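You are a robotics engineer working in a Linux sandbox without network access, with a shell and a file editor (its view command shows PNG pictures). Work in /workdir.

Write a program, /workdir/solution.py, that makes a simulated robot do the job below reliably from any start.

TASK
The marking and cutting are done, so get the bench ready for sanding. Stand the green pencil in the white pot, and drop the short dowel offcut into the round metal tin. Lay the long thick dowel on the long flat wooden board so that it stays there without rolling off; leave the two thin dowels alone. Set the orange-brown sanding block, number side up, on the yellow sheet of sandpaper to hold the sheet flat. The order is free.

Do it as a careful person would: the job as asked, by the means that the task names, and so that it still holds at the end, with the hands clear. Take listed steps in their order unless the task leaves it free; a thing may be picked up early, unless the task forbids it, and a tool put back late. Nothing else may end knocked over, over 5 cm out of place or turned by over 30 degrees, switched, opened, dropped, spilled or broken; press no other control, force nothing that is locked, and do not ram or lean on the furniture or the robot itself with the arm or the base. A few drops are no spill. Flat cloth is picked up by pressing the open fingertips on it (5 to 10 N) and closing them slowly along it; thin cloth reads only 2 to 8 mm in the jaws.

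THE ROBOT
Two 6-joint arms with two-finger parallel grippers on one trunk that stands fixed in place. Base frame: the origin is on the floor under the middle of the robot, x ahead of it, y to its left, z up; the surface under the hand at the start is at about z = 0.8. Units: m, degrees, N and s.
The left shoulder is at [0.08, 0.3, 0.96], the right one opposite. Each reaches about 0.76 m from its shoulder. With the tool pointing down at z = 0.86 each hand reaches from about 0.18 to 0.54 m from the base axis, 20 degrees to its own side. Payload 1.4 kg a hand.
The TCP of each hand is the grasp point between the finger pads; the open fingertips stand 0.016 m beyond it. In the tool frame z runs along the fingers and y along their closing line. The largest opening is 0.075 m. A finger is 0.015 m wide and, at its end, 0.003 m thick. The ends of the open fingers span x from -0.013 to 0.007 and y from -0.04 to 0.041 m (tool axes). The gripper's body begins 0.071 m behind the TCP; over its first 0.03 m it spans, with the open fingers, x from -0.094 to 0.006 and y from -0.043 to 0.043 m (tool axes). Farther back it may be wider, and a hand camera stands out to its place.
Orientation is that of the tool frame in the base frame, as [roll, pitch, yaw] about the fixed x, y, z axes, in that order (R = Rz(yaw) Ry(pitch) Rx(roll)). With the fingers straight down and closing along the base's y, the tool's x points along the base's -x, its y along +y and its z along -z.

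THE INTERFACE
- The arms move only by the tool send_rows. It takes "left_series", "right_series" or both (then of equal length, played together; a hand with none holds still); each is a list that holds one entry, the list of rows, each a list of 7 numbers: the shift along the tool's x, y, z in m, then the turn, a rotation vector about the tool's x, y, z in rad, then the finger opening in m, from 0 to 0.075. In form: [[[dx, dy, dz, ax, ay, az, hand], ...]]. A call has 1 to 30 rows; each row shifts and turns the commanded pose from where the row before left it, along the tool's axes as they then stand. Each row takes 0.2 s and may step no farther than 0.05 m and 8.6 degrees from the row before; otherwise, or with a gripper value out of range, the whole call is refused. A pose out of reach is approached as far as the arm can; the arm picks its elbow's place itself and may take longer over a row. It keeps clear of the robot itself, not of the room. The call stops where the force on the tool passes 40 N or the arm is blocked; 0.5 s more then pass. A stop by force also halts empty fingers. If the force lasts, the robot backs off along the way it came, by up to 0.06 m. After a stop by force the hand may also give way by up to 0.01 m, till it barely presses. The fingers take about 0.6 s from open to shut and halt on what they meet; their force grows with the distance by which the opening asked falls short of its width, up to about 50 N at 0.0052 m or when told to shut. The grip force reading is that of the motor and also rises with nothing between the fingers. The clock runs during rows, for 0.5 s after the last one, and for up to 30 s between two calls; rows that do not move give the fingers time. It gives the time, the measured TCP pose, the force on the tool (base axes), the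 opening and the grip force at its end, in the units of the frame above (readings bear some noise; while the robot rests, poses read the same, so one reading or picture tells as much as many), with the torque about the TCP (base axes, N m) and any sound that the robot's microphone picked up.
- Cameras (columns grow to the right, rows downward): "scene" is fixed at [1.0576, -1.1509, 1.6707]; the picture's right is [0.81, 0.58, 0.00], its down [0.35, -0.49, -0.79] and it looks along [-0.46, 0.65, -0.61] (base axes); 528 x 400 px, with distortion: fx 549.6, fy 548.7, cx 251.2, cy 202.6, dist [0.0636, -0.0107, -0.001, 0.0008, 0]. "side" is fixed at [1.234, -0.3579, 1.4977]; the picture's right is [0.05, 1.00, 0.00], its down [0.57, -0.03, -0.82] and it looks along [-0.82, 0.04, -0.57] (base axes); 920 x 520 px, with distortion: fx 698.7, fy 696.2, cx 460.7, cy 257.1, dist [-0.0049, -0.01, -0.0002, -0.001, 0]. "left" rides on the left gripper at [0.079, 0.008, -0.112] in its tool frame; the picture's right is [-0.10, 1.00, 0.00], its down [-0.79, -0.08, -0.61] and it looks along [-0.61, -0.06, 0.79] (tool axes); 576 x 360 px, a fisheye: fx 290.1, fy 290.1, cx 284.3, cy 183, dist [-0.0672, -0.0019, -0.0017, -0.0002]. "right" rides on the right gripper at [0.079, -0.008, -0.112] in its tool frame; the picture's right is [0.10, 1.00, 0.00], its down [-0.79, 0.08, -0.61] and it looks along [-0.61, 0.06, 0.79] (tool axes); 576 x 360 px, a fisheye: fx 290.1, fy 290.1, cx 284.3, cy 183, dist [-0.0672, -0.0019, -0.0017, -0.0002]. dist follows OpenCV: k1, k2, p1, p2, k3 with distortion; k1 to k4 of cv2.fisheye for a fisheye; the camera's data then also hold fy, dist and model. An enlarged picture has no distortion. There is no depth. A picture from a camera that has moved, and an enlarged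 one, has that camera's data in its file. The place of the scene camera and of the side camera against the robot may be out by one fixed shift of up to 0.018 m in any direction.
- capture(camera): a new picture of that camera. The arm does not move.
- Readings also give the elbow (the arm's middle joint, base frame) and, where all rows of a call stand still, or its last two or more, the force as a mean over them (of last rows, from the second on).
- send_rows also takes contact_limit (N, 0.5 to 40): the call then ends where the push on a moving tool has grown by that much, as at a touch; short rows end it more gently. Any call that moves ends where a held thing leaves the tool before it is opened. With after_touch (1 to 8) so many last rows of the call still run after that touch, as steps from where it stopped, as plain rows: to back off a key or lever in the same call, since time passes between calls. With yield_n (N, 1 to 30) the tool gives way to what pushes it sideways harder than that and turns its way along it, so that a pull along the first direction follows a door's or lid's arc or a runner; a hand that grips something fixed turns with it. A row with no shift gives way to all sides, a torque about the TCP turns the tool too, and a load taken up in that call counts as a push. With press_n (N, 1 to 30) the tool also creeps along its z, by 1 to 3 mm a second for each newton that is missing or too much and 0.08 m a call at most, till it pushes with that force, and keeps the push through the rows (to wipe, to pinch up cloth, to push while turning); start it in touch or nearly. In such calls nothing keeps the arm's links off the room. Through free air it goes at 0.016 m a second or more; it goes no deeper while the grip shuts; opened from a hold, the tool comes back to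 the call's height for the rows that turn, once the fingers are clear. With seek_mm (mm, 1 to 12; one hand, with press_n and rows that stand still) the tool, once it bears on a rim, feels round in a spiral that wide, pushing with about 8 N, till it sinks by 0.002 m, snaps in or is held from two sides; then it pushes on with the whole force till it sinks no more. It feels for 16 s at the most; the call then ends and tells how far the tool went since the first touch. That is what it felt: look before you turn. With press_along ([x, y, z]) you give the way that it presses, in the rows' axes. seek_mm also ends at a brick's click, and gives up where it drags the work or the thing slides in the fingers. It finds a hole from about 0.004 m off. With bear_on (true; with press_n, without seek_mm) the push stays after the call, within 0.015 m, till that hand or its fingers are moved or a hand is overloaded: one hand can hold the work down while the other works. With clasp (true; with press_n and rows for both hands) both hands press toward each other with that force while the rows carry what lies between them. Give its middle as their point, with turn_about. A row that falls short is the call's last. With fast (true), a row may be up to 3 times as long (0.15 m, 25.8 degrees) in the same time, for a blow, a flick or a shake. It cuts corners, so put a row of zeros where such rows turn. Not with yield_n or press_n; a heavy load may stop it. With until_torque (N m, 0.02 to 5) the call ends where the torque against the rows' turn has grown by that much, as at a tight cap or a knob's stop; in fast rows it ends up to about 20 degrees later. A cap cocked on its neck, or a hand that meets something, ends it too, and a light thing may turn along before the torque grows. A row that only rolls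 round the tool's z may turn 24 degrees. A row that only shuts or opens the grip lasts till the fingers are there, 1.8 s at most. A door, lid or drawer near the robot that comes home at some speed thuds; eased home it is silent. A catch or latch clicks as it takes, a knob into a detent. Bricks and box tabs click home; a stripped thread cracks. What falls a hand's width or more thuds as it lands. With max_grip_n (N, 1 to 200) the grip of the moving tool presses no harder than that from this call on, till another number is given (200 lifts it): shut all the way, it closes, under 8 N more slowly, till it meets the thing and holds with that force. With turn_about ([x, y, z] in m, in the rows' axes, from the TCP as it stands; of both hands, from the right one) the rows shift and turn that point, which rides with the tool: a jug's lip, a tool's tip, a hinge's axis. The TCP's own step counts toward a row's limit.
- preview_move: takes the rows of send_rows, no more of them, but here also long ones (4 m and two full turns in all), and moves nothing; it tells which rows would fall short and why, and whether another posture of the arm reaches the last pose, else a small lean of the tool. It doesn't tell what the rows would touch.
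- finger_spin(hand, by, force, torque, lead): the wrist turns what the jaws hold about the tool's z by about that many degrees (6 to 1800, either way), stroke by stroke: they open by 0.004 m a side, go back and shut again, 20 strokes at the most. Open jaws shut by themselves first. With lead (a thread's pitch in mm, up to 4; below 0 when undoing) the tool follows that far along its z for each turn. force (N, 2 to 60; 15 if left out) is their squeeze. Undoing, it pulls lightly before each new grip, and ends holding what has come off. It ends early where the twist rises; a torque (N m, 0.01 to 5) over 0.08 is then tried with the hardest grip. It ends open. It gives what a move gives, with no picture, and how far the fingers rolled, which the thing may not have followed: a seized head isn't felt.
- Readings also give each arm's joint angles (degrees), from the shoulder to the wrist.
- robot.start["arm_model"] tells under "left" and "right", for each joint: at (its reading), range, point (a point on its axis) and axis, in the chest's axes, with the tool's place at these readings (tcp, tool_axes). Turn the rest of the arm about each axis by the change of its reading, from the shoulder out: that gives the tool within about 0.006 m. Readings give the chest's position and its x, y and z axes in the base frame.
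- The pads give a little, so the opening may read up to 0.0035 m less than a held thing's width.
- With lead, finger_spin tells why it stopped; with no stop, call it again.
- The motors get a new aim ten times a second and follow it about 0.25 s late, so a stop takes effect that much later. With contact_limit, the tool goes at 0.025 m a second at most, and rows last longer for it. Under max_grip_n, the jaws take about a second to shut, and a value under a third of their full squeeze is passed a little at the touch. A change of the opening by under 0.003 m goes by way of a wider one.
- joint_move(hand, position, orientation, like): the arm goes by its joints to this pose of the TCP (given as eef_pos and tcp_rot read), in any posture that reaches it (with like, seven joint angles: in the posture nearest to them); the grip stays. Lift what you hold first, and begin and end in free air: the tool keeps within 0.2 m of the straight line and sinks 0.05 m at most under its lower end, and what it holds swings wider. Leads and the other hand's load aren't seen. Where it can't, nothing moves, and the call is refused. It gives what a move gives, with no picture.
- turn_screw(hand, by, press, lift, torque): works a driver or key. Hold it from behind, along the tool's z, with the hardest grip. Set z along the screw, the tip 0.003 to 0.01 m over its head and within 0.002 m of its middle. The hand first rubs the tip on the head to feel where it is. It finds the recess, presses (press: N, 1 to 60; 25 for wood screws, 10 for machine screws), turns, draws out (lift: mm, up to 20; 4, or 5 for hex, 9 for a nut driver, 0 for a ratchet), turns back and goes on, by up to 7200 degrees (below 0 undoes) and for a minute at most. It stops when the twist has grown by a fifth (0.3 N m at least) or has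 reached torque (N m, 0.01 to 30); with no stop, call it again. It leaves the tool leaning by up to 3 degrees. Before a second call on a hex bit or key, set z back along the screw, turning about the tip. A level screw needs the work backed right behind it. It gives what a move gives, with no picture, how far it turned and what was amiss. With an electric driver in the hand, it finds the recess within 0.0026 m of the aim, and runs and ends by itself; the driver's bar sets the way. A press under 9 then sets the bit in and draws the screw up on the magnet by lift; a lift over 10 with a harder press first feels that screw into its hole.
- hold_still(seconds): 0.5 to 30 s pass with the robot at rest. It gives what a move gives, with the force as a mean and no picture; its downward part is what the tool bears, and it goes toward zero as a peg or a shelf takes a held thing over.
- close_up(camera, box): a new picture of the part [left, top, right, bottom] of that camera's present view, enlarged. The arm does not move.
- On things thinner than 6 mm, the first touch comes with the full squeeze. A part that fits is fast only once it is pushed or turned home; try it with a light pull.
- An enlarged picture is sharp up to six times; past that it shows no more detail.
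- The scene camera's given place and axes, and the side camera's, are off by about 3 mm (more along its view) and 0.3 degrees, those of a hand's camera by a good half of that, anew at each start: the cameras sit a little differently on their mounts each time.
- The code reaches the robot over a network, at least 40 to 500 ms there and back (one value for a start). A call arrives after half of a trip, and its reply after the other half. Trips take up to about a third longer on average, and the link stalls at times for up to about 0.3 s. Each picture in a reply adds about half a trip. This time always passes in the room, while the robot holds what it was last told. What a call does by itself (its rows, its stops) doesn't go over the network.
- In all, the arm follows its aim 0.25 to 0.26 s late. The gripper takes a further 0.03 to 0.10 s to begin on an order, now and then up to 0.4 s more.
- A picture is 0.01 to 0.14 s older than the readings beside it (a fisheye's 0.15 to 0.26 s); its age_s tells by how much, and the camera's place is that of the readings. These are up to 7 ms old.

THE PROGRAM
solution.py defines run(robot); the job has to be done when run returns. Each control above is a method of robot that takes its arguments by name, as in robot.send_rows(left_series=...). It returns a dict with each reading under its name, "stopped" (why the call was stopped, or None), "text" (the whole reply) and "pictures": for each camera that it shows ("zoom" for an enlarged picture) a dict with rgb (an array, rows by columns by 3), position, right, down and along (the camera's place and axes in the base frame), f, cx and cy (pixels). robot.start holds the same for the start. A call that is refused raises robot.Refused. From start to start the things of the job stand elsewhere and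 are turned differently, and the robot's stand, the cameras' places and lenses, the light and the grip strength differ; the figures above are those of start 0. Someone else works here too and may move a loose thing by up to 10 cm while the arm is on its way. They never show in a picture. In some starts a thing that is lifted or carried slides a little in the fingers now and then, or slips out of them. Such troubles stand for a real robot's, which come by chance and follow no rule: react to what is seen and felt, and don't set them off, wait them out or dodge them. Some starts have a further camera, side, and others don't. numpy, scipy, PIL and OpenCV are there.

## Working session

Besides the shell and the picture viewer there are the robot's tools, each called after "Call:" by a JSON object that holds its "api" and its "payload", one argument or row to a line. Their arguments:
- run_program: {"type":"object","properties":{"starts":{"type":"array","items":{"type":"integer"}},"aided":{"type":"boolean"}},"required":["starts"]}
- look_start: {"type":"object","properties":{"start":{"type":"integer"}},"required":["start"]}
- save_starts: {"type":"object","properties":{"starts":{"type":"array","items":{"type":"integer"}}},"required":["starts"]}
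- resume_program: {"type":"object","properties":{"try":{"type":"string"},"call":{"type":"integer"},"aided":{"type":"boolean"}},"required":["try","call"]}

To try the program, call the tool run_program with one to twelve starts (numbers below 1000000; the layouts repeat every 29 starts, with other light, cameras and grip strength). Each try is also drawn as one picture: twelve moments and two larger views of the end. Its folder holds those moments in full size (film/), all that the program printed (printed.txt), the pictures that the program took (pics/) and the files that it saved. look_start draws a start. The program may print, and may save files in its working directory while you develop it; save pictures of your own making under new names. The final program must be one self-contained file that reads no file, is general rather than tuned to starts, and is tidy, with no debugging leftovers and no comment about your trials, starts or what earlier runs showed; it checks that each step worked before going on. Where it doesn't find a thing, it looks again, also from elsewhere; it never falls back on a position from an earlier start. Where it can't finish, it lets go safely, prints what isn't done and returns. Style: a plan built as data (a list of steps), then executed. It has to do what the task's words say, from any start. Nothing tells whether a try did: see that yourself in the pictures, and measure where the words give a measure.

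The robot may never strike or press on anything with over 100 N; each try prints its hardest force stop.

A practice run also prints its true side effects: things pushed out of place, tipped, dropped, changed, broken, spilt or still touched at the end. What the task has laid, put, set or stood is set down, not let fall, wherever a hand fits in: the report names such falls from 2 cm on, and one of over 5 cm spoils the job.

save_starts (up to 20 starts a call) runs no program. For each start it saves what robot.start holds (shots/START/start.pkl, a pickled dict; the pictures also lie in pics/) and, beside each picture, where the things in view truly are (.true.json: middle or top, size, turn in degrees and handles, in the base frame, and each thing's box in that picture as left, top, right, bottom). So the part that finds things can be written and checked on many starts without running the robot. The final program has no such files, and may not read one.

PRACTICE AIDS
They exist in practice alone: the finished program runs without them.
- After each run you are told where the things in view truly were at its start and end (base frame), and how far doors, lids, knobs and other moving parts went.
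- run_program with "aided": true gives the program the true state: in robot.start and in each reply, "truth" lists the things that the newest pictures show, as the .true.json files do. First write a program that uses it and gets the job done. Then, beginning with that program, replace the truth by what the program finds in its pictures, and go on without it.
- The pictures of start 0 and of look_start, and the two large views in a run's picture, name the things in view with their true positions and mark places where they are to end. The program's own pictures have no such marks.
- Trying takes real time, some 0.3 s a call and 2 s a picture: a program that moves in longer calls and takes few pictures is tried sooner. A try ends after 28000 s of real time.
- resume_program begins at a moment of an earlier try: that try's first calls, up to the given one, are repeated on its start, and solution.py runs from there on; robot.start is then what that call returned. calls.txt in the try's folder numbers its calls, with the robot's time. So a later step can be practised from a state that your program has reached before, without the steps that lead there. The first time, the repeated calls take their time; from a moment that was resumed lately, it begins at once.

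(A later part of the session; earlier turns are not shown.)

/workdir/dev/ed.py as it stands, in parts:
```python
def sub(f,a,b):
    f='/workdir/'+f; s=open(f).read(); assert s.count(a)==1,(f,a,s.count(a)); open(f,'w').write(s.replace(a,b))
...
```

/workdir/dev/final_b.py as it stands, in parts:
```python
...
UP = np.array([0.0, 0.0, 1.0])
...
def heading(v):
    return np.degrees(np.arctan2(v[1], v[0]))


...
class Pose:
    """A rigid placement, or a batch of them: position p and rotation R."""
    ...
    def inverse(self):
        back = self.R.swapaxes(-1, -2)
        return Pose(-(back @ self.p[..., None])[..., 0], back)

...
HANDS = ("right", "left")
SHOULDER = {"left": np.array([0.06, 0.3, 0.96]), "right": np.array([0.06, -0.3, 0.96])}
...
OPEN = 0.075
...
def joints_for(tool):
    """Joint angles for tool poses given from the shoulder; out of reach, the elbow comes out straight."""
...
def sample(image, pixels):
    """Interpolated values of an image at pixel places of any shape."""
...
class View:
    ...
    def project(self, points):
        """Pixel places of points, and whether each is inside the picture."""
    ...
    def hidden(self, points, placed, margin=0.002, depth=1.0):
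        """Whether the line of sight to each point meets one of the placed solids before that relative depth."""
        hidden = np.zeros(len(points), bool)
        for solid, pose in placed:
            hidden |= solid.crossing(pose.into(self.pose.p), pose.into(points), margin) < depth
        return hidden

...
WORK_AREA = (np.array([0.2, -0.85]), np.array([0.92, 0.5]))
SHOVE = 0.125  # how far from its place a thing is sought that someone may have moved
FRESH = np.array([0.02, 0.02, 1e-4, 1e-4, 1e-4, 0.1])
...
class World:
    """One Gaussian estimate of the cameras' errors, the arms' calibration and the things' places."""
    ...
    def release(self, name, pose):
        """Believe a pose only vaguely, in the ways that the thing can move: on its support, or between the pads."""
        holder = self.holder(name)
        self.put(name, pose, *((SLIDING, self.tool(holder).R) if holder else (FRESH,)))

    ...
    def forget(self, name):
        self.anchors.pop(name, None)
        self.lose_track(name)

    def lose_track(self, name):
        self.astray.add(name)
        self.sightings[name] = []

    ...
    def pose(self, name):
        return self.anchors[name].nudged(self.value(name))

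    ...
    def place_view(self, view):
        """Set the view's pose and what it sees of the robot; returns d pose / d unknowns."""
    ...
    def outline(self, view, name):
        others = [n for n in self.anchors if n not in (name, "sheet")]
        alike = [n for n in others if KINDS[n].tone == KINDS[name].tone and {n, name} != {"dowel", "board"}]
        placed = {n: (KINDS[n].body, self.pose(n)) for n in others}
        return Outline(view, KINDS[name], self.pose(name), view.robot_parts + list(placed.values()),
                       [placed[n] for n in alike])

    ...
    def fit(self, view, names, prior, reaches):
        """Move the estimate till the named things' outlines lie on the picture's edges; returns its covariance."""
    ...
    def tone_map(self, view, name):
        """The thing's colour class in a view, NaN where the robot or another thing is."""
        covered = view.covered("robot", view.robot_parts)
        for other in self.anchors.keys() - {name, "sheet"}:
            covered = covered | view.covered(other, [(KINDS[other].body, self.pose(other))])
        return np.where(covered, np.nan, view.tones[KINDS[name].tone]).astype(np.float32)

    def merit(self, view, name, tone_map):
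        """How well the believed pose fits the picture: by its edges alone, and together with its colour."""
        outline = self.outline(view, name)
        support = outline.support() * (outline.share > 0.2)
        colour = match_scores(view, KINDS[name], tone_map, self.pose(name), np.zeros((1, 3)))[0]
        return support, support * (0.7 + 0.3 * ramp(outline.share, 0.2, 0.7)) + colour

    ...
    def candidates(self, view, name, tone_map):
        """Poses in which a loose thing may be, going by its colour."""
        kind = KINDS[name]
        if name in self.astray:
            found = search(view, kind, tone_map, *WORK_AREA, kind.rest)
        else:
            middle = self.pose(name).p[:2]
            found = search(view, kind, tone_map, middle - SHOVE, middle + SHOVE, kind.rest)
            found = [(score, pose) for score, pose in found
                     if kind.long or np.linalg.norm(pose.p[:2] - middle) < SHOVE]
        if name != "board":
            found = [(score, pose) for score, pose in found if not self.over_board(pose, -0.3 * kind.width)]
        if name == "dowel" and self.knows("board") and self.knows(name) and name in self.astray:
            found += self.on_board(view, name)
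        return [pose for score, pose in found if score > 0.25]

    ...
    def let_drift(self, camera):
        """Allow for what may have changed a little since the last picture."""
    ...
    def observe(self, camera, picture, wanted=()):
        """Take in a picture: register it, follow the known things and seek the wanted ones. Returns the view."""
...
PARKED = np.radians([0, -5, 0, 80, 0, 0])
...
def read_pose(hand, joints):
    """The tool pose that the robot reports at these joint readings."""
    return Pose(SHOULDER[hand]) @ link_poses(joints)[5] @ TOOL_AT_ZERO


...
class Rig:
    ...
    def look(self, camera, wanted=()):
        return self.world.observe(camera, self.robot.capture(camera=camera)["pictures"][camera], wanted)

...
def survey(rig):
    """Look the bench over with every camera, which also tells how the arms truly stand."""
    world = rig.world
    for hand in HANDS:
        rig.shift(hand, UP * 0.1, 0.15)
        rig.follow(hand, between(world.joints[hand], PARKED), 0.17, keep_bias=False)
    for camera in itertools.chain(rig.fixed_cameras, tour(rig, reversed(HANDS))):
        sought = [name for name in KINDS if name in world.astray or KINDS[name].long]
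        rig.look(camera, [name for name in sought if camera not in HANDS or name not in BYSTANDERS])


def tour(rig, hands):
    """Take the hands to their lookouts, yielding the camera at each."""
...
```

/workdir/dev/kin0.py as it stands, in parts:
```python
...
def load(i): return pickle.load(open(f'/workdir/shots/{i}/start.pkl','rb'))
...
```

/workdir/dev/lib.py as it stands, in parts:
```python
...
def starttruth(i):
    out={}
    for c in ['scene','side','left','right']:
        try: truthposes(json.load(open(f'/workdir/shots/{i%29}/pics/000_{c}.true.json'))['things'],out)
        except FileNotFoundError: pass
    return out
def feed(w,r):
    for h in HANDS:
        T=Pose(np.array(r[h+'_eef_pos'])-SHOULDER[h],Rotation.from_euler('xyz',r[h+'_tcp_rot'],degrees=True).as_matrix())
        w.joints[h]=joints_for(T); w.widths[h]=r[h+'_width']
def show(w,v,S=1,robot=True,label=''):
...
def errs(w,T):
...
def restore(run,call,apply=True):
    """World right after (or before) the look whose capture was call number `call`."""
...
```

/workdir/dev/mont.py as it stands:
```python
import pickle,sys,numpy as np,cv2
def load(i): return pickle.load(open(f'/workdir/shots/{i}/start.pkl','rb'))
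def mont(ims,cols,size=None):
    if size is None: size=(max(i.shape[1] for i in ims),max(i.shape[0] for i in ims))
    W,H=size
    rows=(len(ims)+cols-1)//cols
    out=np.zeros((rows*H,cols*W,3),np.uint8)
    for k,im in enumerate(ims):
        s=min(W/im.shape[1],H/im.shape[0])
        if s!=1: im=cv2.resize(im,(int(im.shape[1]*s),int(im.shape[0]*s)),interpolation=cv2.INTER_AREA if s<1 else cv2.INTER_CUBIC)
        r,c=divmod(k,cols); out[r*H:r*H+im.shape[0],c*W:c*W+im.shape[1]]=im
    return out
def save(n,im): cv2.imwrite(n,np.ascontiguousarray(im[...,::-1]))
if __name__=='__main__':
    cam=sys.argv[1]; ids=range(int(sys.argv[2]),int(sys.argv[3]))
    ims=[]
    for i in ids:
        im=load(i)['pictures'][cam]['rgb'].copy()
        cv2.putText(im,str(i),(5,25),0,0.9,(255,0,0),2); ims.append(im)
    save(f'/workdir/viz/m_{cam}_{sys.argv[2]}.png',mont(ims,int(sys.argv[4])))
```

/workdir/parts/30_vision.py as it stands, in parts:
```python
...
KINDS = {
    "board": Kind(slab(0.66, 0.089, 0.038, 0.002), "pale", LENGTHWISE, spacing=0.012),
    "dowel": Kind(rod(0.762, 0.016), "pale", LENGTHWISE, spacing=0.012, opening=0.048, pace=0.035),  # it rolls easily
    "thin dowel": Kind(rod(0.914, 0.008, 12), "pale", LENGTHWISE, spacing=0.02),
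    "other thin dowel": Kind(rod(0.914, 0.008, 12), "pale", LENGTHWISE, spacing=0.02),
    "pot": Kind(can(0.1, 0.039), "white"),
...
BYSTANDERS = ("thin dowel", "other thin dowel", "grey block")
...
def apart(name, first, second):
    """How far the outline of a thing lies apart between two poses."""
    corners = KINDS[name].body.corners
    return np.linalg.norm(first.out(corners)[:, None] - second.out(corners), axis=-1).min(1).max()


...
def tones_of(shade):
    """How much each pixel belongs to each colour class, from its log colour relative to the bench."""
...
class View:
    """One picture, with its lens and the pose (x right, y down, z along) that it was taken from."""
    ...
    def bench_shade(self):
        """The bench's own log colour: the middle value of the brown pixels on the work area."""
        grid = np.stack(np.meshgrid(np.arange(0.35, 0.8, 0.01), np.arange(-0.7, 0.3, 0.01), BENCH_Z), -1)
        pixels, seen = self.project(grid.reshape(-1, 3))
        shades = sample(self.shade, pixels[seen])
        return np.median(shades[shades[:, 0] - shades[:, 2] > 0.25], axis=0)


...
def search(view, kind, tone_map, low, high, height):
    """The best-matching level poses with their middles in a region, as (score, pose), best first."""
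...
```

View /workdir/viz/a.png

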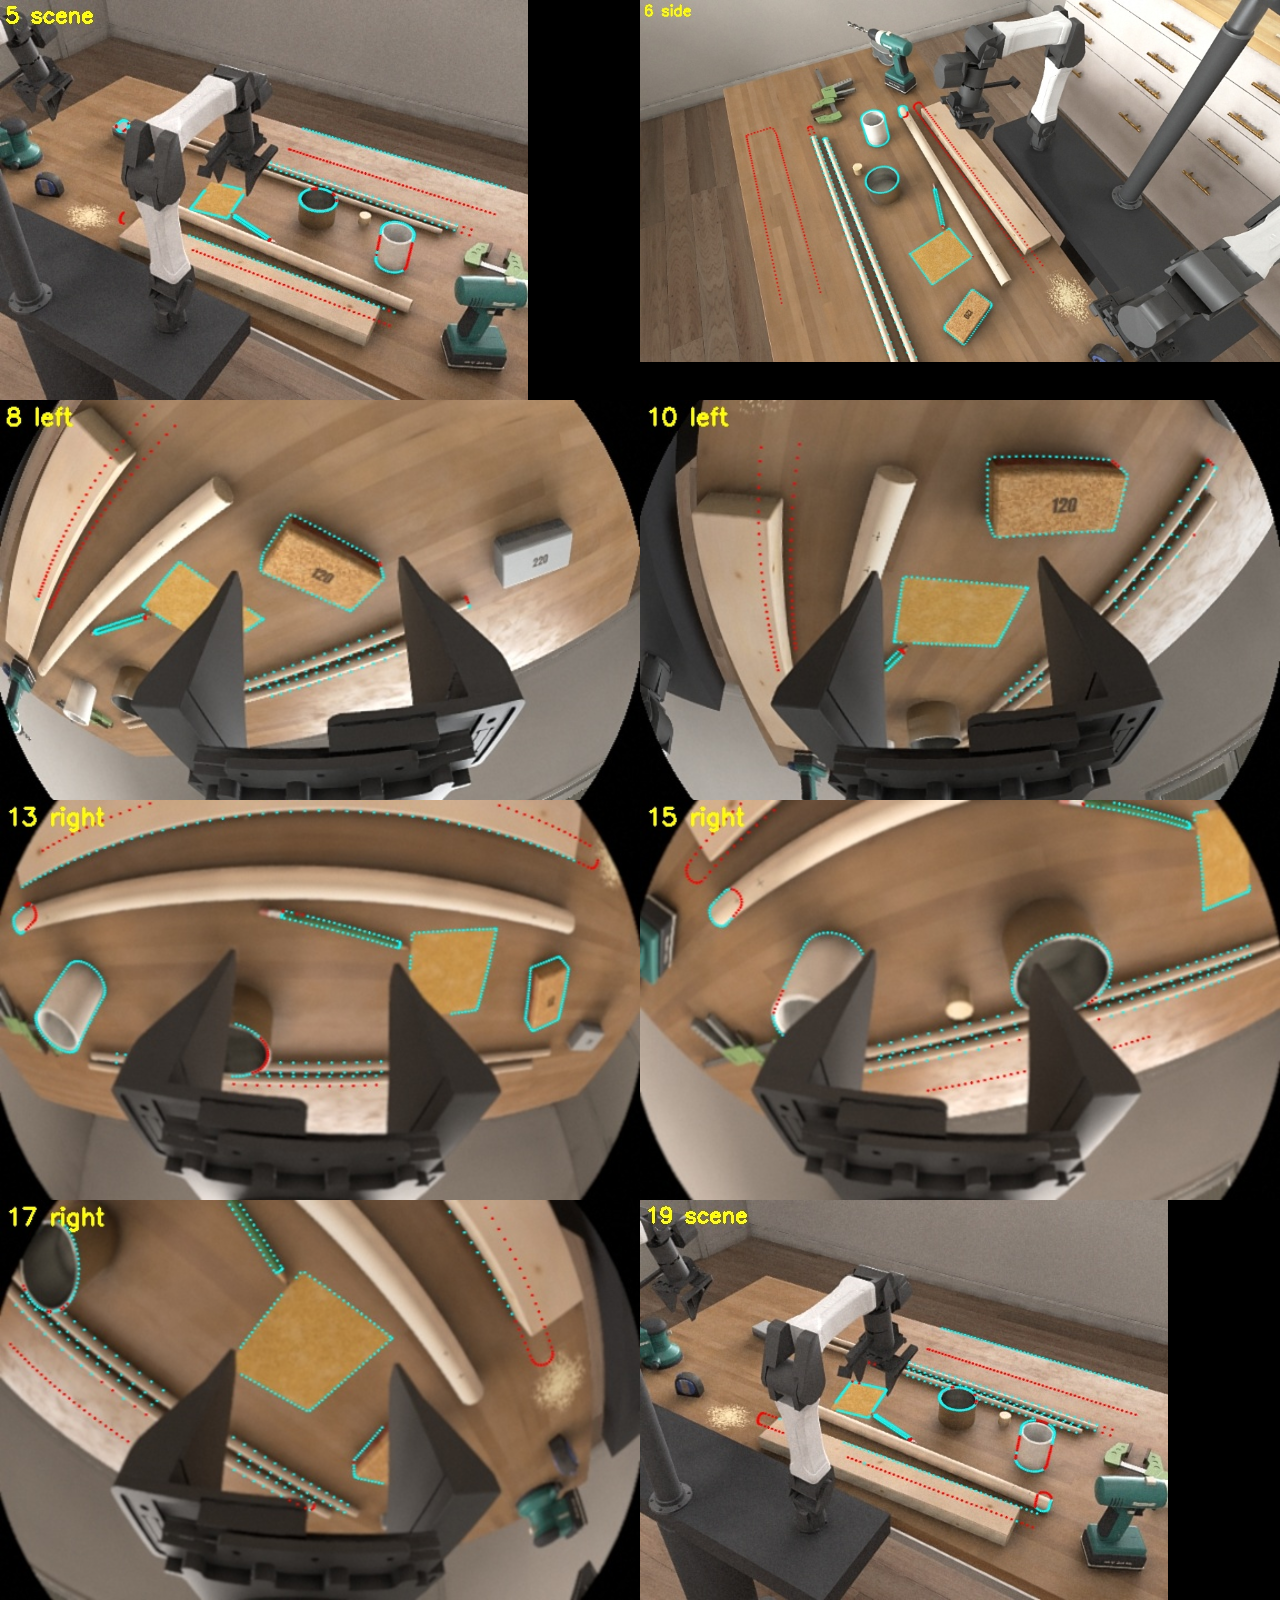

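```bash
cd /workdir; sed -n 1,48p parts/30_vision.py; sed -n '/^class Outline/,$p' parts/30_vision.py; cat dev/t_survey.py; ls runs/*/log.pkl | wc -l; ls runs/*/log.pkl | cut -d/ -f2 | cut -d_ -f1 | uniq -c | tr '\n' ' '
```

```text
# ---------------------------------------------------------------- the things and how they look

ANY_YAW = np.arange(0, 180, 5)
LENGTHWISE = np.arange(60, 120, 1.0)  # long things lie roughly along the bench


class Kind:
    """A thing's body, the part of it that shows a clear outline, its colour class, and how fast it is carried."""

    def __init__(self, corners, tone, yaws=(0.0,), shown=None, spacing=0.006, opening=OPEN, topples=False, pace=0.12):
        self.body = Solid(corners, spacing)
        self.shown = self.body if shown is None else Solid(shown, spacing)
        self.tone, self.turns = tone, turn(np.outer(np.radians(yaws), UP))
        if topples:
            self.turns = np.vstack([self.turns, turn(np.outer(np.radians(ANY_YAW[::4]), UP)) @ turn([0, np.pi / 2, 0])])
        self.size = np.ptp(self.body.corners, axis=0)
        self.rest = BENCH_Z + self.size[2] / 2
        middle, half = self.shown.corners.mean(0), np.ptp(self.shown.corners, axis=0) / 2
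        self.core = middle + np.random.default_rng(0).uniform(-0.6, 0.6, (12, 3)) * half
        self.inset = min(0.006, half[1])
        self.long = self.size[0] > 0.5
        self.width, self.opening, self.pace = self.size[1], opening, pace
        self.dots = np.vstack([self.body.corners, self.body.middles[::1 + len(self.body.middles) // 150]])


KINDS = {
    "board": Kind(slab(0.66, 0.089, 0.038, 0.002), "pale", LENGTHWISE, spacing=0.012),
    "dowel": Kind(rod(0.762, 0.016), "pale", LENGTHWISE, spacing=0.012, opening=0.048, pace=0.035),  # it rolls easily
    "thin dowel": Kind(rod(0.914, 0.008, 12), "pale", LENGTHWISE, spacing=0.02),
    "other thin dowel": Kind(rod(0.914, 0.008, 12), "pale", LENGTHWISE, spacing=0.02),
    "pot": Kind(can(0.1, 0.039), "white"),
    "tin": Kind(can(0.07, 0.05), "metal", shown=can(0.002, 0.05, 32) + UP * 0.034),
    "block": Kind(slab(0.12, 0.064, 0.032, 0.003), "cork", ANY_YAW),
    "sheet": Kind(slab(0.14, 0.115, 0.0005), "yellow", ANY_YAW),
    "pencil": Kind(rod(0.172, 0.004, 12), "green", ANY_YAW, shown=rod(0.133, 0.0038, 12), opening=0.024),
    "grey block": Kind(slab(0.12, 0.064, 0.032, 0.003), "white", ANY_YAW),
    "offcut": Kind(can(0.03, 0.0155), "pale", opening=0.045, topples=True),
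}
BYSTANDERS = ("thin dowel", "other thin dowel", "grey block")
# Weights on (log R, log G, log B) under which a thing of each colour class stands out from the bench by about 1.
EDGE_WEIGHTS = {"pale": [(0, 0.5, 1.0)],
                "white": [(0, 0.5, 1.0), (-2, 0, 2)],
                "metal": [(-2.5, 0, 2.5), (0, 0.7, 0.7)],
                "cork": [(4, 0, -2.5), (2.5, -3, 0), (4, 0, -4), (0, -1.5, 2.5)],
                "yellow": [(1, 2, -2.4)],
                "green": [(-2, 2, 0)]}
HAND_SIGHT = 0.6  # a hand's camera shows farther things too coarsely
class Outline:
    """The pieces of a thing's outline that a view should show, in pixels."""

    def __init__(self, view, kind, pose, in_front=(), alike=()):
        points, spans, outward = silhouette(kind.shown, pose, view.pose.p, kind.long)
        pixels, seen = view.project(points)
        seen[seen] = ~(view.hidden(points[seen], in_front) | view.hidden(points[seen], alike, depth=np.inf))
        lengths = np.linalg.norm(spans, axis=1)
        self.share = lengths[seen].sum() / max(lengths.sum(), 1e-9)
        self.view, self.tone = view, kind.tone
        self.points, self.pixels = points[seen], pixels[seen]
        self.slopes = view.pixel_slopes(self.points)
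        along = np.einsum("nij,nj->ni", self.slopes, spans[seen])
        self.normals = unit(along[:, ::-1] * [1, -1])
        self.normals *= np.sign(np.einsum("ni,nij,nj->n", self.normals, self.slopes, outward[seen]))[:, None]
        # Offsets are counted in pixels, or in steps of 0.6 mm where the picture is finer than the shapes are known.
        self.grain = np.maximum(1, 0.0006 * np.linalg.norm(self.slopes[:, 0], axis=1))[:, None]
        self.weights = np.minimum(np.linalg.norm(along, axis=1) / 10 / self.grain[:, 0], 1)

    def motion(self, origin):
        """d pixel / d nudge of the pieces about an origin, as (n, 2, 6)."""
        return np.concatenate([self.slopes, np.cross((self.points - origin)[:, None], self.slopes)], -1)

    def edges(self, reach):
        """For each piece, the offset of the likeliest edge near it, and how clear that edge is."""
        steps = np.arange(-reach - 1.5, reach + 1.6, 0.5)
        probes = self.pixels[:, None] + steps[:, None] * (self.normals * self.grain)[:, None]
        profile = sample(self.view.shade, probes)
        drop = ((profile[:, :-4] - profile[:, 4:]) @ np.array(EDGE_WEIGHTS[self.tone]).T).max(-1)
        before, here, after, steps = drop[:, :-2], drop[:, 1:-1], drop[:, 2:], steps[3:-3]
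        strength = np.where((here >= before) & (here >= after), here, 0)
        pick = np.arange(len(drop)), (np.minimum(strength, 0.6) * np.exp(-(steps / reach) ** 2)).argmax(1)
        bend = np.minimum(before - 2 * here + after, -1e-6)[pick]
        offsets = steps[pick[1]] + np.clip(0.25 * (before - after)[pick] / bend, -0.5, 0.5)
        return offsets, ramp(strength[pick], 0.1, 0.25)

    def support(self):
        """The part of the outline that has an edge right under it; a thing's foot, often in shade, counts less."""
        offsets, clear = self.edges(3)
        weights = self.weights * (0.4 + 0.6 * ramp(self.points[:, 2] - BENCH_Z, 0.005, 0.028))
        return (weights * clear * ramp(-abs(offsets), -2.0, -1.2)).sum() / (weights.sum() + 1e-9)


def match_scores(view, kind, tone_map, pose, shifts, count=200):
    """How well the thing's colour fills its outline and ends there, for shifted copies of a pose; NaN is hidden."""
    points, spans, outward = silhouette(kind.shown, pose, view.pose.p, kind.long)
    if not len(points):  # the camera is inside the body
        return np.zeros(len(shifts))
    lengths = np.linalg.norm(spans, axis=1)
    pick = np.searchsorted(np.cumsum(lengths), (np.arange(count) + 0.5) / count * lengths.sum())
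    probes = np.vstack([points[pick] - kind.inset * outward[pick], points[pick] + 0.007 * outward[pick],
                        pose.out(kind.core)])
    pixels, seen = view.project(probes + shifts[:, None])
    inside, outside, core = np.split(np.where(seen, sample(tone_map, pixels), np.nan), [count, 2 * count], axis=1)
    filled = (np.nansum(core, 1) + 0.5) / (np.isfinite(core).sum(1) + 1)
    return np.nansum(1.3 * inside - 0.3 - np.nan_to_num(outside, nan=0.4), 1) / count * np.sqrt(filled)


def search(view, kind, tone_map, low, high, height):
    """The best-matching level poses with their middles in a region, as (score, pose), best first."""
    step = max(0.006, kind.size[0] / 70)
    xs, ys = (np.arange(a, b, step) for a, b in zip(low, high))
    places = np.stack(np.meshgrid(xs, ys, height), -1).reshape(-1, 3)
    pixels, seen = view.project(places + kind.core.mean(0))
    spread = max(1, int(0.02 * view.focal[0] / np.linalg.norm(places.mean(0) - view.pose.p)))
    likely = cv2.dilate(np.nan_to_num(tone_map), np.ones((spread, spread)))
    places = places[seen & (sample(likely, pixels) > 0.6)]
    if not len(places):
        return []
    middle = places.mean(0)
    scores = np.array([match_scores(view, kind, tone_map, Pose(middle, R), places - middle, 32) for R in kind.turns])
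    scores -= 0.08 * (kind.turns[:, 2, 2, None] < 0.5)
    turns, scores, found = kind.turns[scores.argmax(0)], scores.max(0), []
    for _ in range(4):
        k = scores.argmax()
        if scores[k] < 0.1:
            break
        found.append(polish(view, kind, tone_map, Pose(places[k], turns[k])))
        scores[np.linalg.norm(places - places[k], axis=1) < 0.03] = 0
    return sorted(found, key=lambda entry: -entry[0])


def polish(view, kind, tone_map, pose):
    """The best match close to a pose, or for a long thing anywhere along it, as (score, pose)."""
    yaw_step, along = np.radians(1 if kind.long else 5), flat_pose(0, 0, 0, heading(pose.R[:, 0])).R
    for step, stride in ((0.004, 0.048), (0.002, 0.012), (0.001, 0.003)):
        near = np.arange(-3, 4) * step
        grid = np.meshgrid(np.arange(-6, 7) * stride if kind.long else near, near, 0)
        shifts = np.stack(grid, -1).reshape(-1, 3) @ along.T
        turned = [pose.nudged(np.r_[0, 0, 0, UP * k * yaw_step * step / 0.008]) for k in (0, -1, 1)]
        scores = np.array([match_scores(view, kind, tone_map, option, shifts) for option in turned])
        k, j = np.unravel_index((scores - 0.02 * np.linalg.norm(shifts, axis=1)).argmax(), scores.shape)
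        pose = turned[k].shifted(shifts[j])
    return scores[k, j], pose


def vacated(view, kind, tone_map, old, new):
    """Whether the picture shows bare the places that a thing would have left by moving from one pose to another."""
    points = old.out(kind.core)
    points = points[~view.hidden(points, [(kind.body, new)], depth=np.inf)]
    pixels, seen = view.project(points)
    tones = sample(tone_map, pixels[seen])
    tones = tones[np.isfinite(tones)]
    return len(points) < 3 or (len(tones) >= 2 and (tones > 0.5).mean() < 0.25)


def slide_search(view, kind, tone_map, pose, tool):
    """The best matches among the poses that a held thing can slide to between the pads, and swivel to as well."""
    shifts = np.stack(np.meshgrid(np.arange(-0.03, 0.031, 0.003), 0, np.arange(-0.006, 0.025, 0.003)), -1)
    shifts = shifts.reshape(-1, 3) @ tool.R.T
    angles = np.linspace(-1, 1, 31) * min(0.6, 0.1 / kind.size[0])
    swivelled = [tool @ Pose(R=turn([0, angle, 0])) @ tool.inverse() @ pose for angle in angles]
    scores = np.array([match_scores(view, kind, tone_map, option, shifts, 60) for option in swivelled])
    scores -= 3 * np.linalg.norm(shifts, axis=1) + 0.2 * abs(angles)[:, None]
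    k, j = np.unravel_index(scores.argmax(), scores.shape)
    return [pose.shifted(shifts[scores[len(angles) // 2].argmax()]), swivelled[k].shifted(shifts[j])]
# replay the survey of logged runs: python t_survey.py GLOB [noside]
from lib import *
skip=sys.argv[2:]
for d in sorted(glob.glob(f'/workdir/runs/{sys.argv[1]}/log.pkl')):
    L=pickle.load(open(d,'rb')); w=World(); n=0; t=time.time(); i=int(d.split('start')[1].split('/')[0]); o=''; ims=[]
    for e in L:
        if e[0]!='look' and 'right_eef_pos' in e[2]: feed(w,e[2])
        if e[0]=='capture':
            n+=1; c=e[1]['camera']
            if n>7: break
            if c in skip: continue
            P={k:w.pose(k) for k in w.anchors}
            v=w.observe(c,e[2]['pictures'][c],[k for k in KINDS if (k in w.astray or KINDS[k].long) and (c not in HANDS or k not in BYSTANDERS)]); ims.append(show(w,v,robot=False,label=f'{i} {n} {c}'))
            o+=''.join(f' {c[:2]}:{k}:{apart(k,P[k],w.pose(k))*1e3:.0f}' for k in w.anchors if k in P and 'thin' not in k and apart(k,P[k],w.pose(k))>.02)
    T=starttruth(i); d0=T['sheet'].p
    th=sorted(tuple(np.round((w.pose(k).p-d0)[:2]*1e3)) for k in w.anchors if 'thin' in k)
    print(i,f'{time.time()-t:.0f}s',' '.join(x for x in errs(w,T).replace('!!! ','!!!|').split('|')) if '!!!' in errs(w,T) or 'MISS' in errs(w,T) else 'ok',o,[(int(a),int(b)) for a,b in th],flush=True)
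    save(f'/workdir/viz/s{i}{len(skip)}.png',mont(ims,3,(576,360)))
116
      1 003       4 004       1 005       4 006       8 007       6 010       2 012       3 013       1 014       2 015      12 016       3 017       6 018      12 019      12 022      12 023       8 026       5 027       4 028       1 035       2 036       2 037       4 038       1 045 
```

```bash
cd /workdir/dev; export OPENBLAS_NUM_THREADS=1; cat > t_tmp.py <<'E'
from lib import *
w,v,pic,e,r=restore('045_start357',5,apply=False)
view=View('scene',pic); w.let_drift('scene'); w.place_view(view); w.bench_shades['scene']=view.bench_shade(); view.tones=tones_of(view.shade-w.bench_shades['scene'])
T=starttruth(357)
for name in ('board','dowel'):
    tm=w.tone_map(view,name); found=search(view,KINDS[name],tm,*WORK_AREA,KINDS[name].rest)
    for sc,p in found+[(-1,T[name])]:
        sv=w.mean.copy(),w.cov.copy(),dict(w.anchors); w.release(name,p); w.fit(view,[name],w.mean.copy(),(5,3,2)); o=w.outline(view,name)
        print(name,round(sc,2),p.p*1e3,round(heading(p.R[:,0])),'->',w.pose(name).p*1e3,np.round(w.merit(view,name,tm),2).tolist(),round(o.share,2))
        w.mean,w.cov,w.anchors=sv; w.place_view(view)
save('/workdir/viz/a.png',np.hstack([view.rgb,np.repeat((np.nan_to_num(w.tone_map(view,'board'),nan=.3)*255).astype(np.uint8)[...,None],3,2)]))
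E
python3 t_tmp.py; sed -n '/^def tones_of/,/^class Outline/p' ../parts/30_vision.py | head -30
```

```text
board 0.51 [ 924.6 -475.   819. ] 91 -> [ 926.2 -475.   819. ] [0.71, 1.21] 1.0
board 0.51 [ 924.6 -476.3  819. ] 91 -> [ 926.2 -476.3  819. ] [0.71, 1.21] 1.0
board 0.51 [ 924.6 -474.1  819. ] 91 -> [ 926.2 -474.1  819. ] [0.71, 1.21] 1.0
board 0.51 [ 924.6 -475.9  819. ] 90 -> [ 926.2 -475.9  819. ] [0.71, 1.21] 1.0
board -1 [ 281. -332.  819.] 93 -> [ 284.3 -329.5  819. ] [0.98, 1.21] 0.74
dowel 0.3 [ 338.1 -313.   816. ] 92 -> [ 339.2 -312.9  816. ] [0.68, 0.96] 0.74
dowel 0.29 [ 339.7 -314.4  816. ] 92 -> [ 339.9 -314.4  816. ] [0.68, 0.97] 0.73
dowel 0.28 [ 775.9 -348.1  816. ] 90 -> [ 772.2 -348.2  816. ] [0.24, 0.34] 0.76
dowel 0.28 [ 775.9 -348.7  816. ] 90 -> [ 772.3 -348.8  816. ] [0.23, 0.34] 0.76
dowel -1 [ 400. -330.  816.] 90 -> [ 409.3 -330.   816. ] [1.0, 1.19] 0.8
def tones_of(shade):
    """How much each pixel belongs to each colour class, from its log colour relative to the bench."""
    light, green, blue = shade[..., 1], shade[..., 1] - shade[..., 0], shade[..., 2] - shade[..., 1]
    neutral = ramp(green + blue, 0.18, 0.32)
    yellow = ramp(-blue, 0.17, 0.25) * ramp(light, 0.0, 0.2) * ramp(-green, -0.25, -0.15)
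    return {"pale": ramp(light + blue, 0.22, 0.45) * ramp(-green, -0.6, -0.45),
            "white": neutral * ramp(light, -0.3, 0.1),
            "metal": neutral * ramp(-light, -0.7, -0.2),
            "yellow": yellow,
            "cork": ramp(0.4 * np.maximum(light, 0) - green - blue, 0.11, 0.2) * (1 - yellow),
            "green": ramp(green - 0.85 * np.maximum(blue, 0), 0.1, 0.25)}


def sample(image, pixels):
    """Interpolated values of an image at pixel places of any shape."""
    flat = pixels.reshape(-1, 2).astype(np.float32)
    count = len(flat)
    flat = np.vstack([flat, np.zeros((1000 - count % 1000, 2), np.float32)])
    values = cv2.remap(image, flat.reshape(-1, 1000, 2), None, cv2.INTER_LINEAR, borderMode=cv2.BORDER_REPLICATE)
    return values.reshape(len(flat), -1)[:count].reshape(pixels.shape[:-1] + image.shape[2:])


class View:
    """One picture, with its lens and the pose (x right, y down, z along) that it was taken from."""

    def __init__(self, camera, picture):
        self.camera = camera
        self.rgb = np.asarray(picture["rgb"])
        self.focal = np.array([picture["f"], picture.get("fy", picture["f"])])
        self.centre = np.array([picture["cx"], picture["cy"]])
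```

View /workdir/viz/a.png

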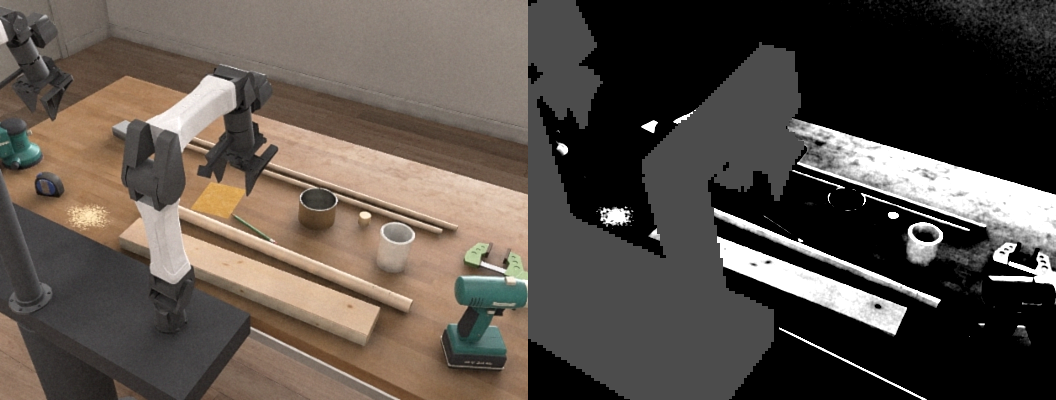

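```bash
cd /workdir; cp -r parts parts_v10; cd dev; export OPENBLAS_NUM_THREADS=1; cat > e.py <<'E'
from ed import *
sub(V,'''        scores[np.linalg.norm(places - places[k], axis=1) < 0.03] = 0
''','''        scores[np.linalg.norm((places - places[k]) * (1, 0.1 if kind.long else 1, 1), axis=1) < 0.03] = 0
''')
sub(W,'''SHOVE = 0.125''','''NEAR_AREA = (WORK_AREA[0], np.array([0.7, 0.5]))  # where the hands can work with a long thing
SHOVE = 0.125''')
sub(W,'''            found = search(view, kind, tone_map, *WORK_AREA, kind.rest)
''','''            area = NEAR_AREA if kind.long and name not in BYSTANDERS else WORK_AREA
            found = search(view, kind, tone_map, *area, kind.rest)
''')
sub(J,'''    for camera in itertools.chain(rig.fixed_cameras, tour(rig, reversed(HANDS))):
        sought = [name for name in KINDS if name in world.astray or KINDS[name].long]
        rig.look(camera, [name for name in sought if camera not in HANDS or name not in BYSTANDERS])
''','''    mistaken = take_stock(rig, itertools.chain(rig.fixed_cameras, tour(rig, reversed(HANDS))))
    if mistaken:
        for name in mistaken:
            world.forget(name)
        world.lose_track("offcut")  # the end of a dowel that was overlooked passes for it
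        take_stock(rig, itertools.chain(tour(rig, HANDS), rig.fixed_cameras))


def take_stock(rig, cameras):
    """Seek everything with these cameras. Returns the things that several of them show not to be where believed."""
    world, doubts = rig.world, []
    for camera in cameras:
        sought = [name for name in KINDS if name in world.astray or KINDS[name].long]
        view = rig.look(camera, [name for name in sought if camera not in HANDS or name not in BYSTANDERS])
        doubts += [(name, world.pose(name)) for name in view.doubted - view.seen - set(BYSTANDERS)]
    standing = [name for name, pose in doubts if apart(name, pose, world.pose(name)) < 0.03]
    return {name for name in standing if standing.count(name) > 1}
''')
E
python3 e.py; grep -n -A6 "^def apart" ../parts/*.py; cat ../runs/044_start357/pics/011_left.json | tr -d ' \n' | cut -c1-600; echo; head -8 ../parts/10_geometry.py; grep -n "^HANDS" ../parts/*; sed -n '/^class View/,/def project/p' ../parts/30_vision.py | sed -n 8,22p
```

```text
../parts/30_vision.py:51:def apart(name, first, second):
../parts/30_vision.py-52-    """How far the outline of a thing lies apart between two poses."""
../parts/30_vision.py-53-    corners = KINDS[name].body.corners
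../parts/30_vision.py-54-    return np.linalg.norm(first.out(corners)[:, None] - second.out(corners), axis=-1).min(1).max()
../parts/30_vision.py-55-
../parts/30_vision.py-56-
../parts/30_vision.py-57-def ramp(value, low, high):
{"position":[0.3372,0.1853,1.0895],"right":[0.489,0.8723,0.0078],"down":[0.6077,-0.3471,0.7143],"along":[0.6258,-0.3445,-0.6998],"f":290.1,"cx":284.3,"cy":183.0,"fy":290.1,"dist":[-0.0672,-0.0019,-0.0017,-0.0002],"model":"fisheye","age_s":0.26}

"""Get the bench ready for sanding.

The known shapes of the things are fitted to the edges in every picture. One joint estimate holds their places, the
cameras' errors and the arms' calibration, so that each look also tells where the fingers truly are. PLAN, at the end
of the file, lists the four steps. Each is a pick and a place, chosen for reach and clearance, watched on the way,
checked in pictures afterwards and tried again if the check fails.
"""
import copy
../parts/20_robot.py:4:HANDS = ("right", "left")
        self.centre = np.array([picture["cx"], picture["cy"]])
        self.dist = np.array(picture.get("dist", np.zeros(5)), float)
        self.fisheye = picture.get("model") == "fisheye"
        axes = np.array([picture["right"], picture["down"], picture["along"]]).T
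        self.told = self.pose = Pose(picture["position"], Rotation.from_matrix(axes).as_matrix())
        self.shade = np.log(cv2.GaussianBlur(self.rgb.astype(np.float32), (0, 0), 0.6) + 8)
        self.tones, self.robot_parts, self.masks = {}, [], {}
        self.seen, self.doubted = set(), set()  # things that it shows in their places, and that it speaks against

    def project(self, points):
```

```bash
cd /workdir/dev; export OPENBLAS_NUM_THREADS=1; cat > t_sv2.py <<'E'
# replay surveys from the runs' own pictures: t_sv2.py PART NPARTS [starts|all] [noside] [weak]
from lib import *
import types,os
part,nparts=int(sys.argv[1]),int(sys.argv[2]); opts=sys.argv[3:]
if 'weak' in opts:
    NEAR_AREA=WORK_AREA; exec(open('/workdir/parts_v10/30_vision.py').read().split('def search(')[1].split('def polish')[0].join(['def search(','']))
L=pickle.load(open('/workdir/runs/045_start357/log.pkl','rb')); w=World(); feed(w,L[0][2])
MOUNT={h:read_pose(h,w.joints[h]).inverse()@View(h,L[0][2]['pictures'][h]).told for h in HANDS}
runs={}
for d in sorted(glob.glob('/workdir/runs/0*')):
    fs=[f for f in sorted(glob.glob(d+'/pics/*.json')) if not os.path.basename(f).startswith('000')][:7]
    cams=[f.split('_')[-1][:-5] for f in fs]
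    if cams[1:2]!=['side']: fs,cams=fs[:6],cams[:6]
    if cams[:1]==['scene'] and cams[-5:]==['left']*2+['right']*3 and int(d.split('/')[-1][:3])>=10: runs[int(d.split('start')[1])]=list(zip(cams,fs))
want=[int(x) for x in opts if x.isdigit()] or sorted(runs)
for i in want[part::nparts]:
    shots=[s for s in runs[i] if not(s[0]=='side' and 'noside' in opts)]; w=World(); t=time.time(); ims=[]; o=''
    def look(shot,wanted):
        global o
        c,f=shot; pic=json.load(open(f)); pic['rgb']=cv2.imread(f[:-5]+'.png')[...,::-1].copy()
        for h in HANDS: w.joints[h]=PARKED; w.widths[h]=OPEN
        if c in HANDS: T=View(c,pic).told@MOUNT[c].inverse(); w.joints[c]=joints_for(Pose(T.p-SHOULDER[c],T.R))
        P={k:w.pose(k) for k in w.anchors}; v=w.observe(c,pic,[k for k in wanted if c not in HANDS or k not in BYSTANDERS])
        o+=''.join(f' {c[:2]}:{k}:{apart(k,P[k],w.pose(k))*1e3:.0f}' for k in w.anchors if k in P and 'thin' not in k and k!='grey block' and apart(k,P[k],w.pose(k))>.05)
        if len(want)<6: ims.append(show(w,v,robot=False,label=f'{i} {c}'))
        return v
    rig=types.SimpleNamespace(world=w,look=look); m=take_stock(rig,shots)
    if m:
        o+=f' AGAIN{sorted(m)}'
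        for k in m: w.forget(k)
        w.lose_track('offcut'); take_stock(rig,[s for c in ('right','left','scene','side') for s in shots if s[0]==c])
    e=errs(w,{k:v for k,v in starttruth(i).items() if 'thin' not in k and k!='grey block'})
    print(i,len(shots),f'{time.time()-t:.0f}s',e if '!!!' in e or 'MISS' in e else 'ok',o,flush=True)
    if ims: save(f'/workdir/viz/s{i}.png',mont(ims,3,(480,300)))
E
(python3 t_sv2.py 0 1 357; python3 t_sv2.py 0 1 357 weak noside) > a.txt 2>&1 & (python3 t_sv2.py 0 1 357 noside; python3 t_sv2.py 0 1 357 weak) > b.txt 2>&1; wait; cat a.txt b.txt
```

```text
357 7 28s ok  si:offcut:909
357 6 23s off [11.4  4.3] pen 5 pot 4 off 893!!! tin 1 dow 0 boa 1 blo 1 she 2  
357 6 23s off [11.4  4.3] pen 5 pot 4 off 893!!! tin 1 dow 0 boa 1 blo 1 she 2  
357 7 29s ok  si:offcut:909
```

```bash
cd /workdir/dev; export OPENBLAS_NUM_THREADS=1; python3 - <<'E'
s=open('t_sv2.py').read()
s=s.replace("""    NEAR_AREA=WORK_AREA; exec(open('/workdir/parts_v10/30_vision.py').read().split('def search(')[1].split('def polish')[0].join(['def search(','']))""","""    import lib; lib.NEAR_AREA=WORK_AREA; exec('def search('+open('/workdir/parts_v10/30_vision.py').read().split('\\ndef search(')[1].split('def polish')[0],lib.__dict__)""")
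s=s.replace("        if len(want)<6:","""        if 'say' in opts: print(c,{k:[(np.round(p.p[:2]*1e3).astype(int).tolist(),round(m,2)) for p,m in w.sightings[k][-1]] for k in ('offcut',) if w.sightings[k]},v.doubted-v.seen,'astray',w.astray)
        if len(want)<6:""")
open('t_sv2.py','w').write(s)
E
(python3 t_sv2.py 0 1 357 weak noside; python3 t_sv2.py 0 1 357 weak) > a.txt 2>&1 & (sleep 30; python3 t_sv2.py 0 1 357 noside say) > b.txt 2>&1; wait; cat a.txt b.txt; python3 t_sv2.py 0 1 357 noside >/dev/null; cp ../viz/s357.png ../viz/a.png
```

```text
357 6 43s off [11.8  5. ] pen 2 pot 6 off 303!!! tin 3 dow 85/3!!! boa 640/-3!!! blo 1 she 2   ri:dowel:57 ri:offcut:455 AGAIN['board'] ri:offcut:739
357 7 48s off [13.4  6. ] pen 5 pot 3 off 894!!! tin 1 dow 1 boa 0 blo 1 she 1   si:offcut:1135 AGAIN['board', 'dowel'] sc:offcut:1112
scene {'offcut': [([694, 408], np.float64(1.64)), ([776, 339], np.float64(1.22))]} set() astray {'sheet', 'grey block', 'offcut', 'block', 'pencil', 'tin', 'pot'}
left {'offcut': [([684, 393], np.float64(1.21))]} set() astray {'grey block', 'offcut', 'block', 'tin', 'pot'}
left {'offcut': []} set() astray {'grey block', 'offcut', 'tin', 'pot'}
right {'offcut': []} {'other thin dowel'} astray {'grey block', 'offcut', 'tin', 'pot'}
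right {'offcut': [([667, -512], np.float64(0.99))]} set() astray {'grey block', 'offcut'}
right {'offcut': []} set() astray {'grey block', 'offcut'}
357 6 23s off [11.4  4.3] pen 5 pot 4 off 893!!! tin 1 dow 0 boa 1 blo 1 she 2  
```

View /workdir/viz/a.png

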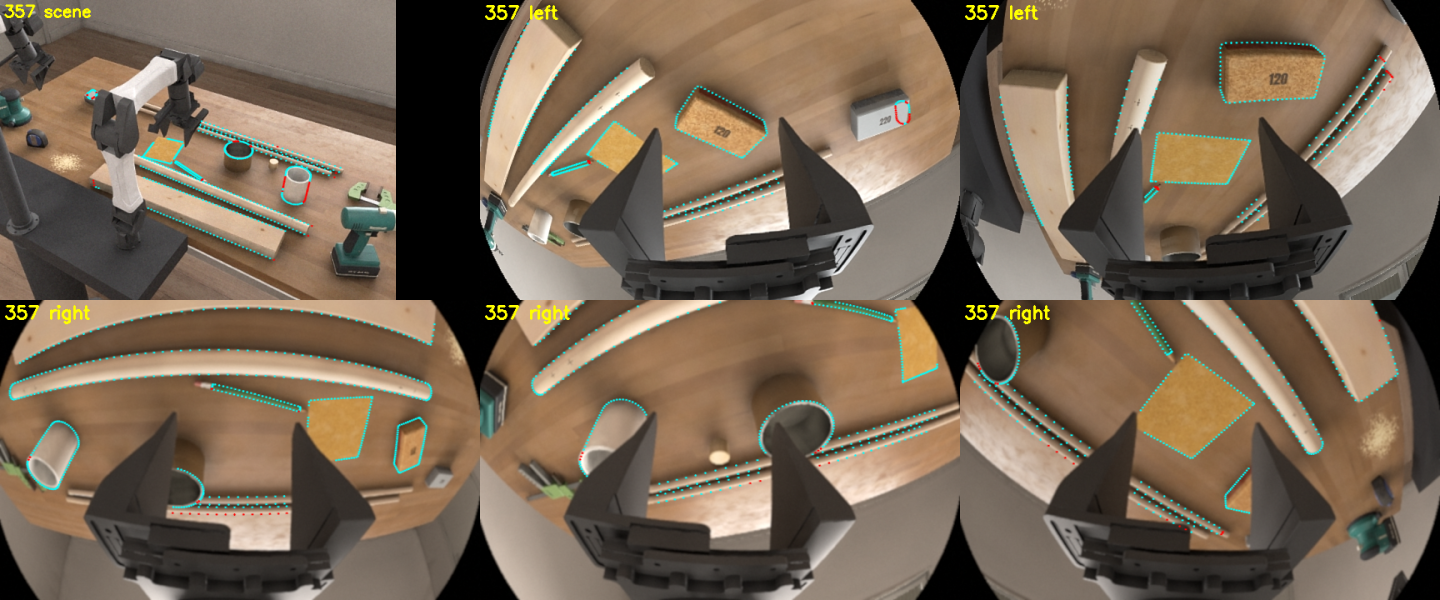

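```bash
cd /workdir/dev; export OPENBLAS_NUM_THREADS=1; python3 - <<'E'
import glob,json,os,collections,numpy as np
D={}
for d in glob.glob('/workdir/runs/0*')+glob.glob('/workdir/shots/*'):
    f=d+'/pics/000_scene.json'
    if os.path.exists(f):
        i=int(d.split('start')[-1].split('/')[-1]); p=json.load(open(f))['position']; D[i]=(p,os.path.exists(d+'/pics/000_side.json'))
C=collections.Counter((int(np.round(np.degrees(np.arctan2(p[1]+.3,p[0]-.5))/30)*30),s) for p,s in D.values())
print(len(D)); print({a:(C[a,True],C[a,False]) for a in sorted({k[0] for k in C})}); print(D[357])
print(sorted((i,s) for i,(p,s) in D.items() if p[0]<0.1))
E
(nohup python3 t_sv2.py 0 2 > s1.txt 2>&1 &) ; (nohup python3 t_sv2.py 1 2 > s2.txt 2>&1 &) ; sleep 5
```

```text
161
{-180: (1, 0), -150: (2, 0), -120: (5, 0), -90: (16, 0), -60: (25, 0), -30: (35, 0), 0: (26, 0), 30: (16, 0), 60: (20, 0), 90: (15, 0)}
([-0.4984, -0.842, 1.7921], True)
[(31, True), (238, True), (243, True), (281, True), (357, True)]
```

```bash
cd /workdir/dev; export OPENBLAS_NUM_THREADS=1; cat > t_warm.py <<'E'
# colour (log B/R over the bench's) of things' tops in the fixed cameras' first pictures
from lib import *
import os
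R={}
for d in sorted(glob.glob('/workdir/runs/0*')): R[int(d.split('start')[1])]=d
rows=[]
for i,d in sorted(R.items()):
    T=starttruth(i)
    for c in ('scene','side'):
        fs=[f for f in sorted(glob.glob(d+f'/pics/*_{c}.json')) if 0<int(os.path.basename(f)[:3])<9]
        if not fs: continue
        pic=json.load(open(fs[0])); pic['rgb']=cv2.imread(fs[0][:-5]+'.png')[...,::-1].copy(); v=View(c,pic); w=World()
        for h in HANDS: w.joints[h]=PARKED; w.widths[h]=OPEN
        w.place_view(v); sh=v.shade-v.bench_shade(); r={}
        for n in ('offcut','grey block','board','dowel','pot'):
            if n not in T: continue
            top=T[n].p+UP*KINDS[n].size[2]/2; g=np.stack(np.meshgrid(*[np.linspace(-.03,.03,31)]*2,0),-1).reshape(-1,3)
            if n=='offcut' or n=='dowel': pass
            P=top+g; uv,ok=v.project(P); ok&=~v.hidden(P,v.robot_parts,.01)
            if ok.mean()<.95: continue
            s=sample(sh,uv); k=np.argsort(-s[:,2])[:60 if n in('offcut',) else 200]; m=np.median(s[k],0)
            if m[2]>.25: r[n]=(m[2]-m[0],m[1])
        rows.append((i,c,r))
pickle.dump(rows,open('warm.pkl','wb'))
np.set_printoptions(precision=2)
for n in ('offcut','dowel','board','grey block','pot'):
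    x=np.array([r[n] for _,_,r in rows if n in r]); print(n,len(x),'B/R',np.percentile(x[:,0],[0,2,10,50,90,98,100]),'light',np.percentile(x[:,1],[2,50,98]))
for n in ('offcut','dowel','grey block'):
    x=np.array([r[n][0]-r['board'][0] for _,_,r in rows if n in r and 'board' in r]); print(n,'- board',len(x),np.percentile(x,[0,2,10,50,90,98,100]))
print([(i,c,{k:round(float(x[0]),2) for k,x in r.items()}) for i,c,r in rows if i==357])
E
python3 t_warm.py; cat s1.txt s2.txt | grep -v "s ok *$"; cat s1.txt s2.txt | wc -l
```

```text
offcut 237 B/R [0.16 0.19 0.21 0.26 0.32 0.41 0.51] light [0.54 0.62 0.69]
dowel 236 B/R [0.25 0.29 0.31 0.36 0.41 0.46 0.54] light [0.49 0.64 0.72]
board 235 B/R [0.19 0.2  0.21 0.23 0.28 0.33 0.43] light [0.4  0.48 0.63]
grey block 82 B/R [0.47 0.48 0.5  0.52 0.55 0.56 0.57] light [0.38 0.44 0.54]
pot 237 B/R [0.38 0.41 0.43 0.48 0.52 0.55 0.61] light [0.47 0.66 0.81]
offcut - board 235 [-0.12 -0.07 -0.03  0.02  0.07  0.14  0.25]
dowel - board 235 [0.02 0.04 0.06 0.12 0.16 0.2  0.23]
grey block - board 82 [0.09 0.2  0.25 0.28 0.32 0.33 0.35]
[(357, 'scene', {'offcut': 0.32, 'board': 0.2, 'dowel': 0.27, 'pot': 0.38}), (357, 'side', {'offcut': 0.27, 'board': 0.25, 'dowel': 0.38, 'pot': 0.5})]
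4
```

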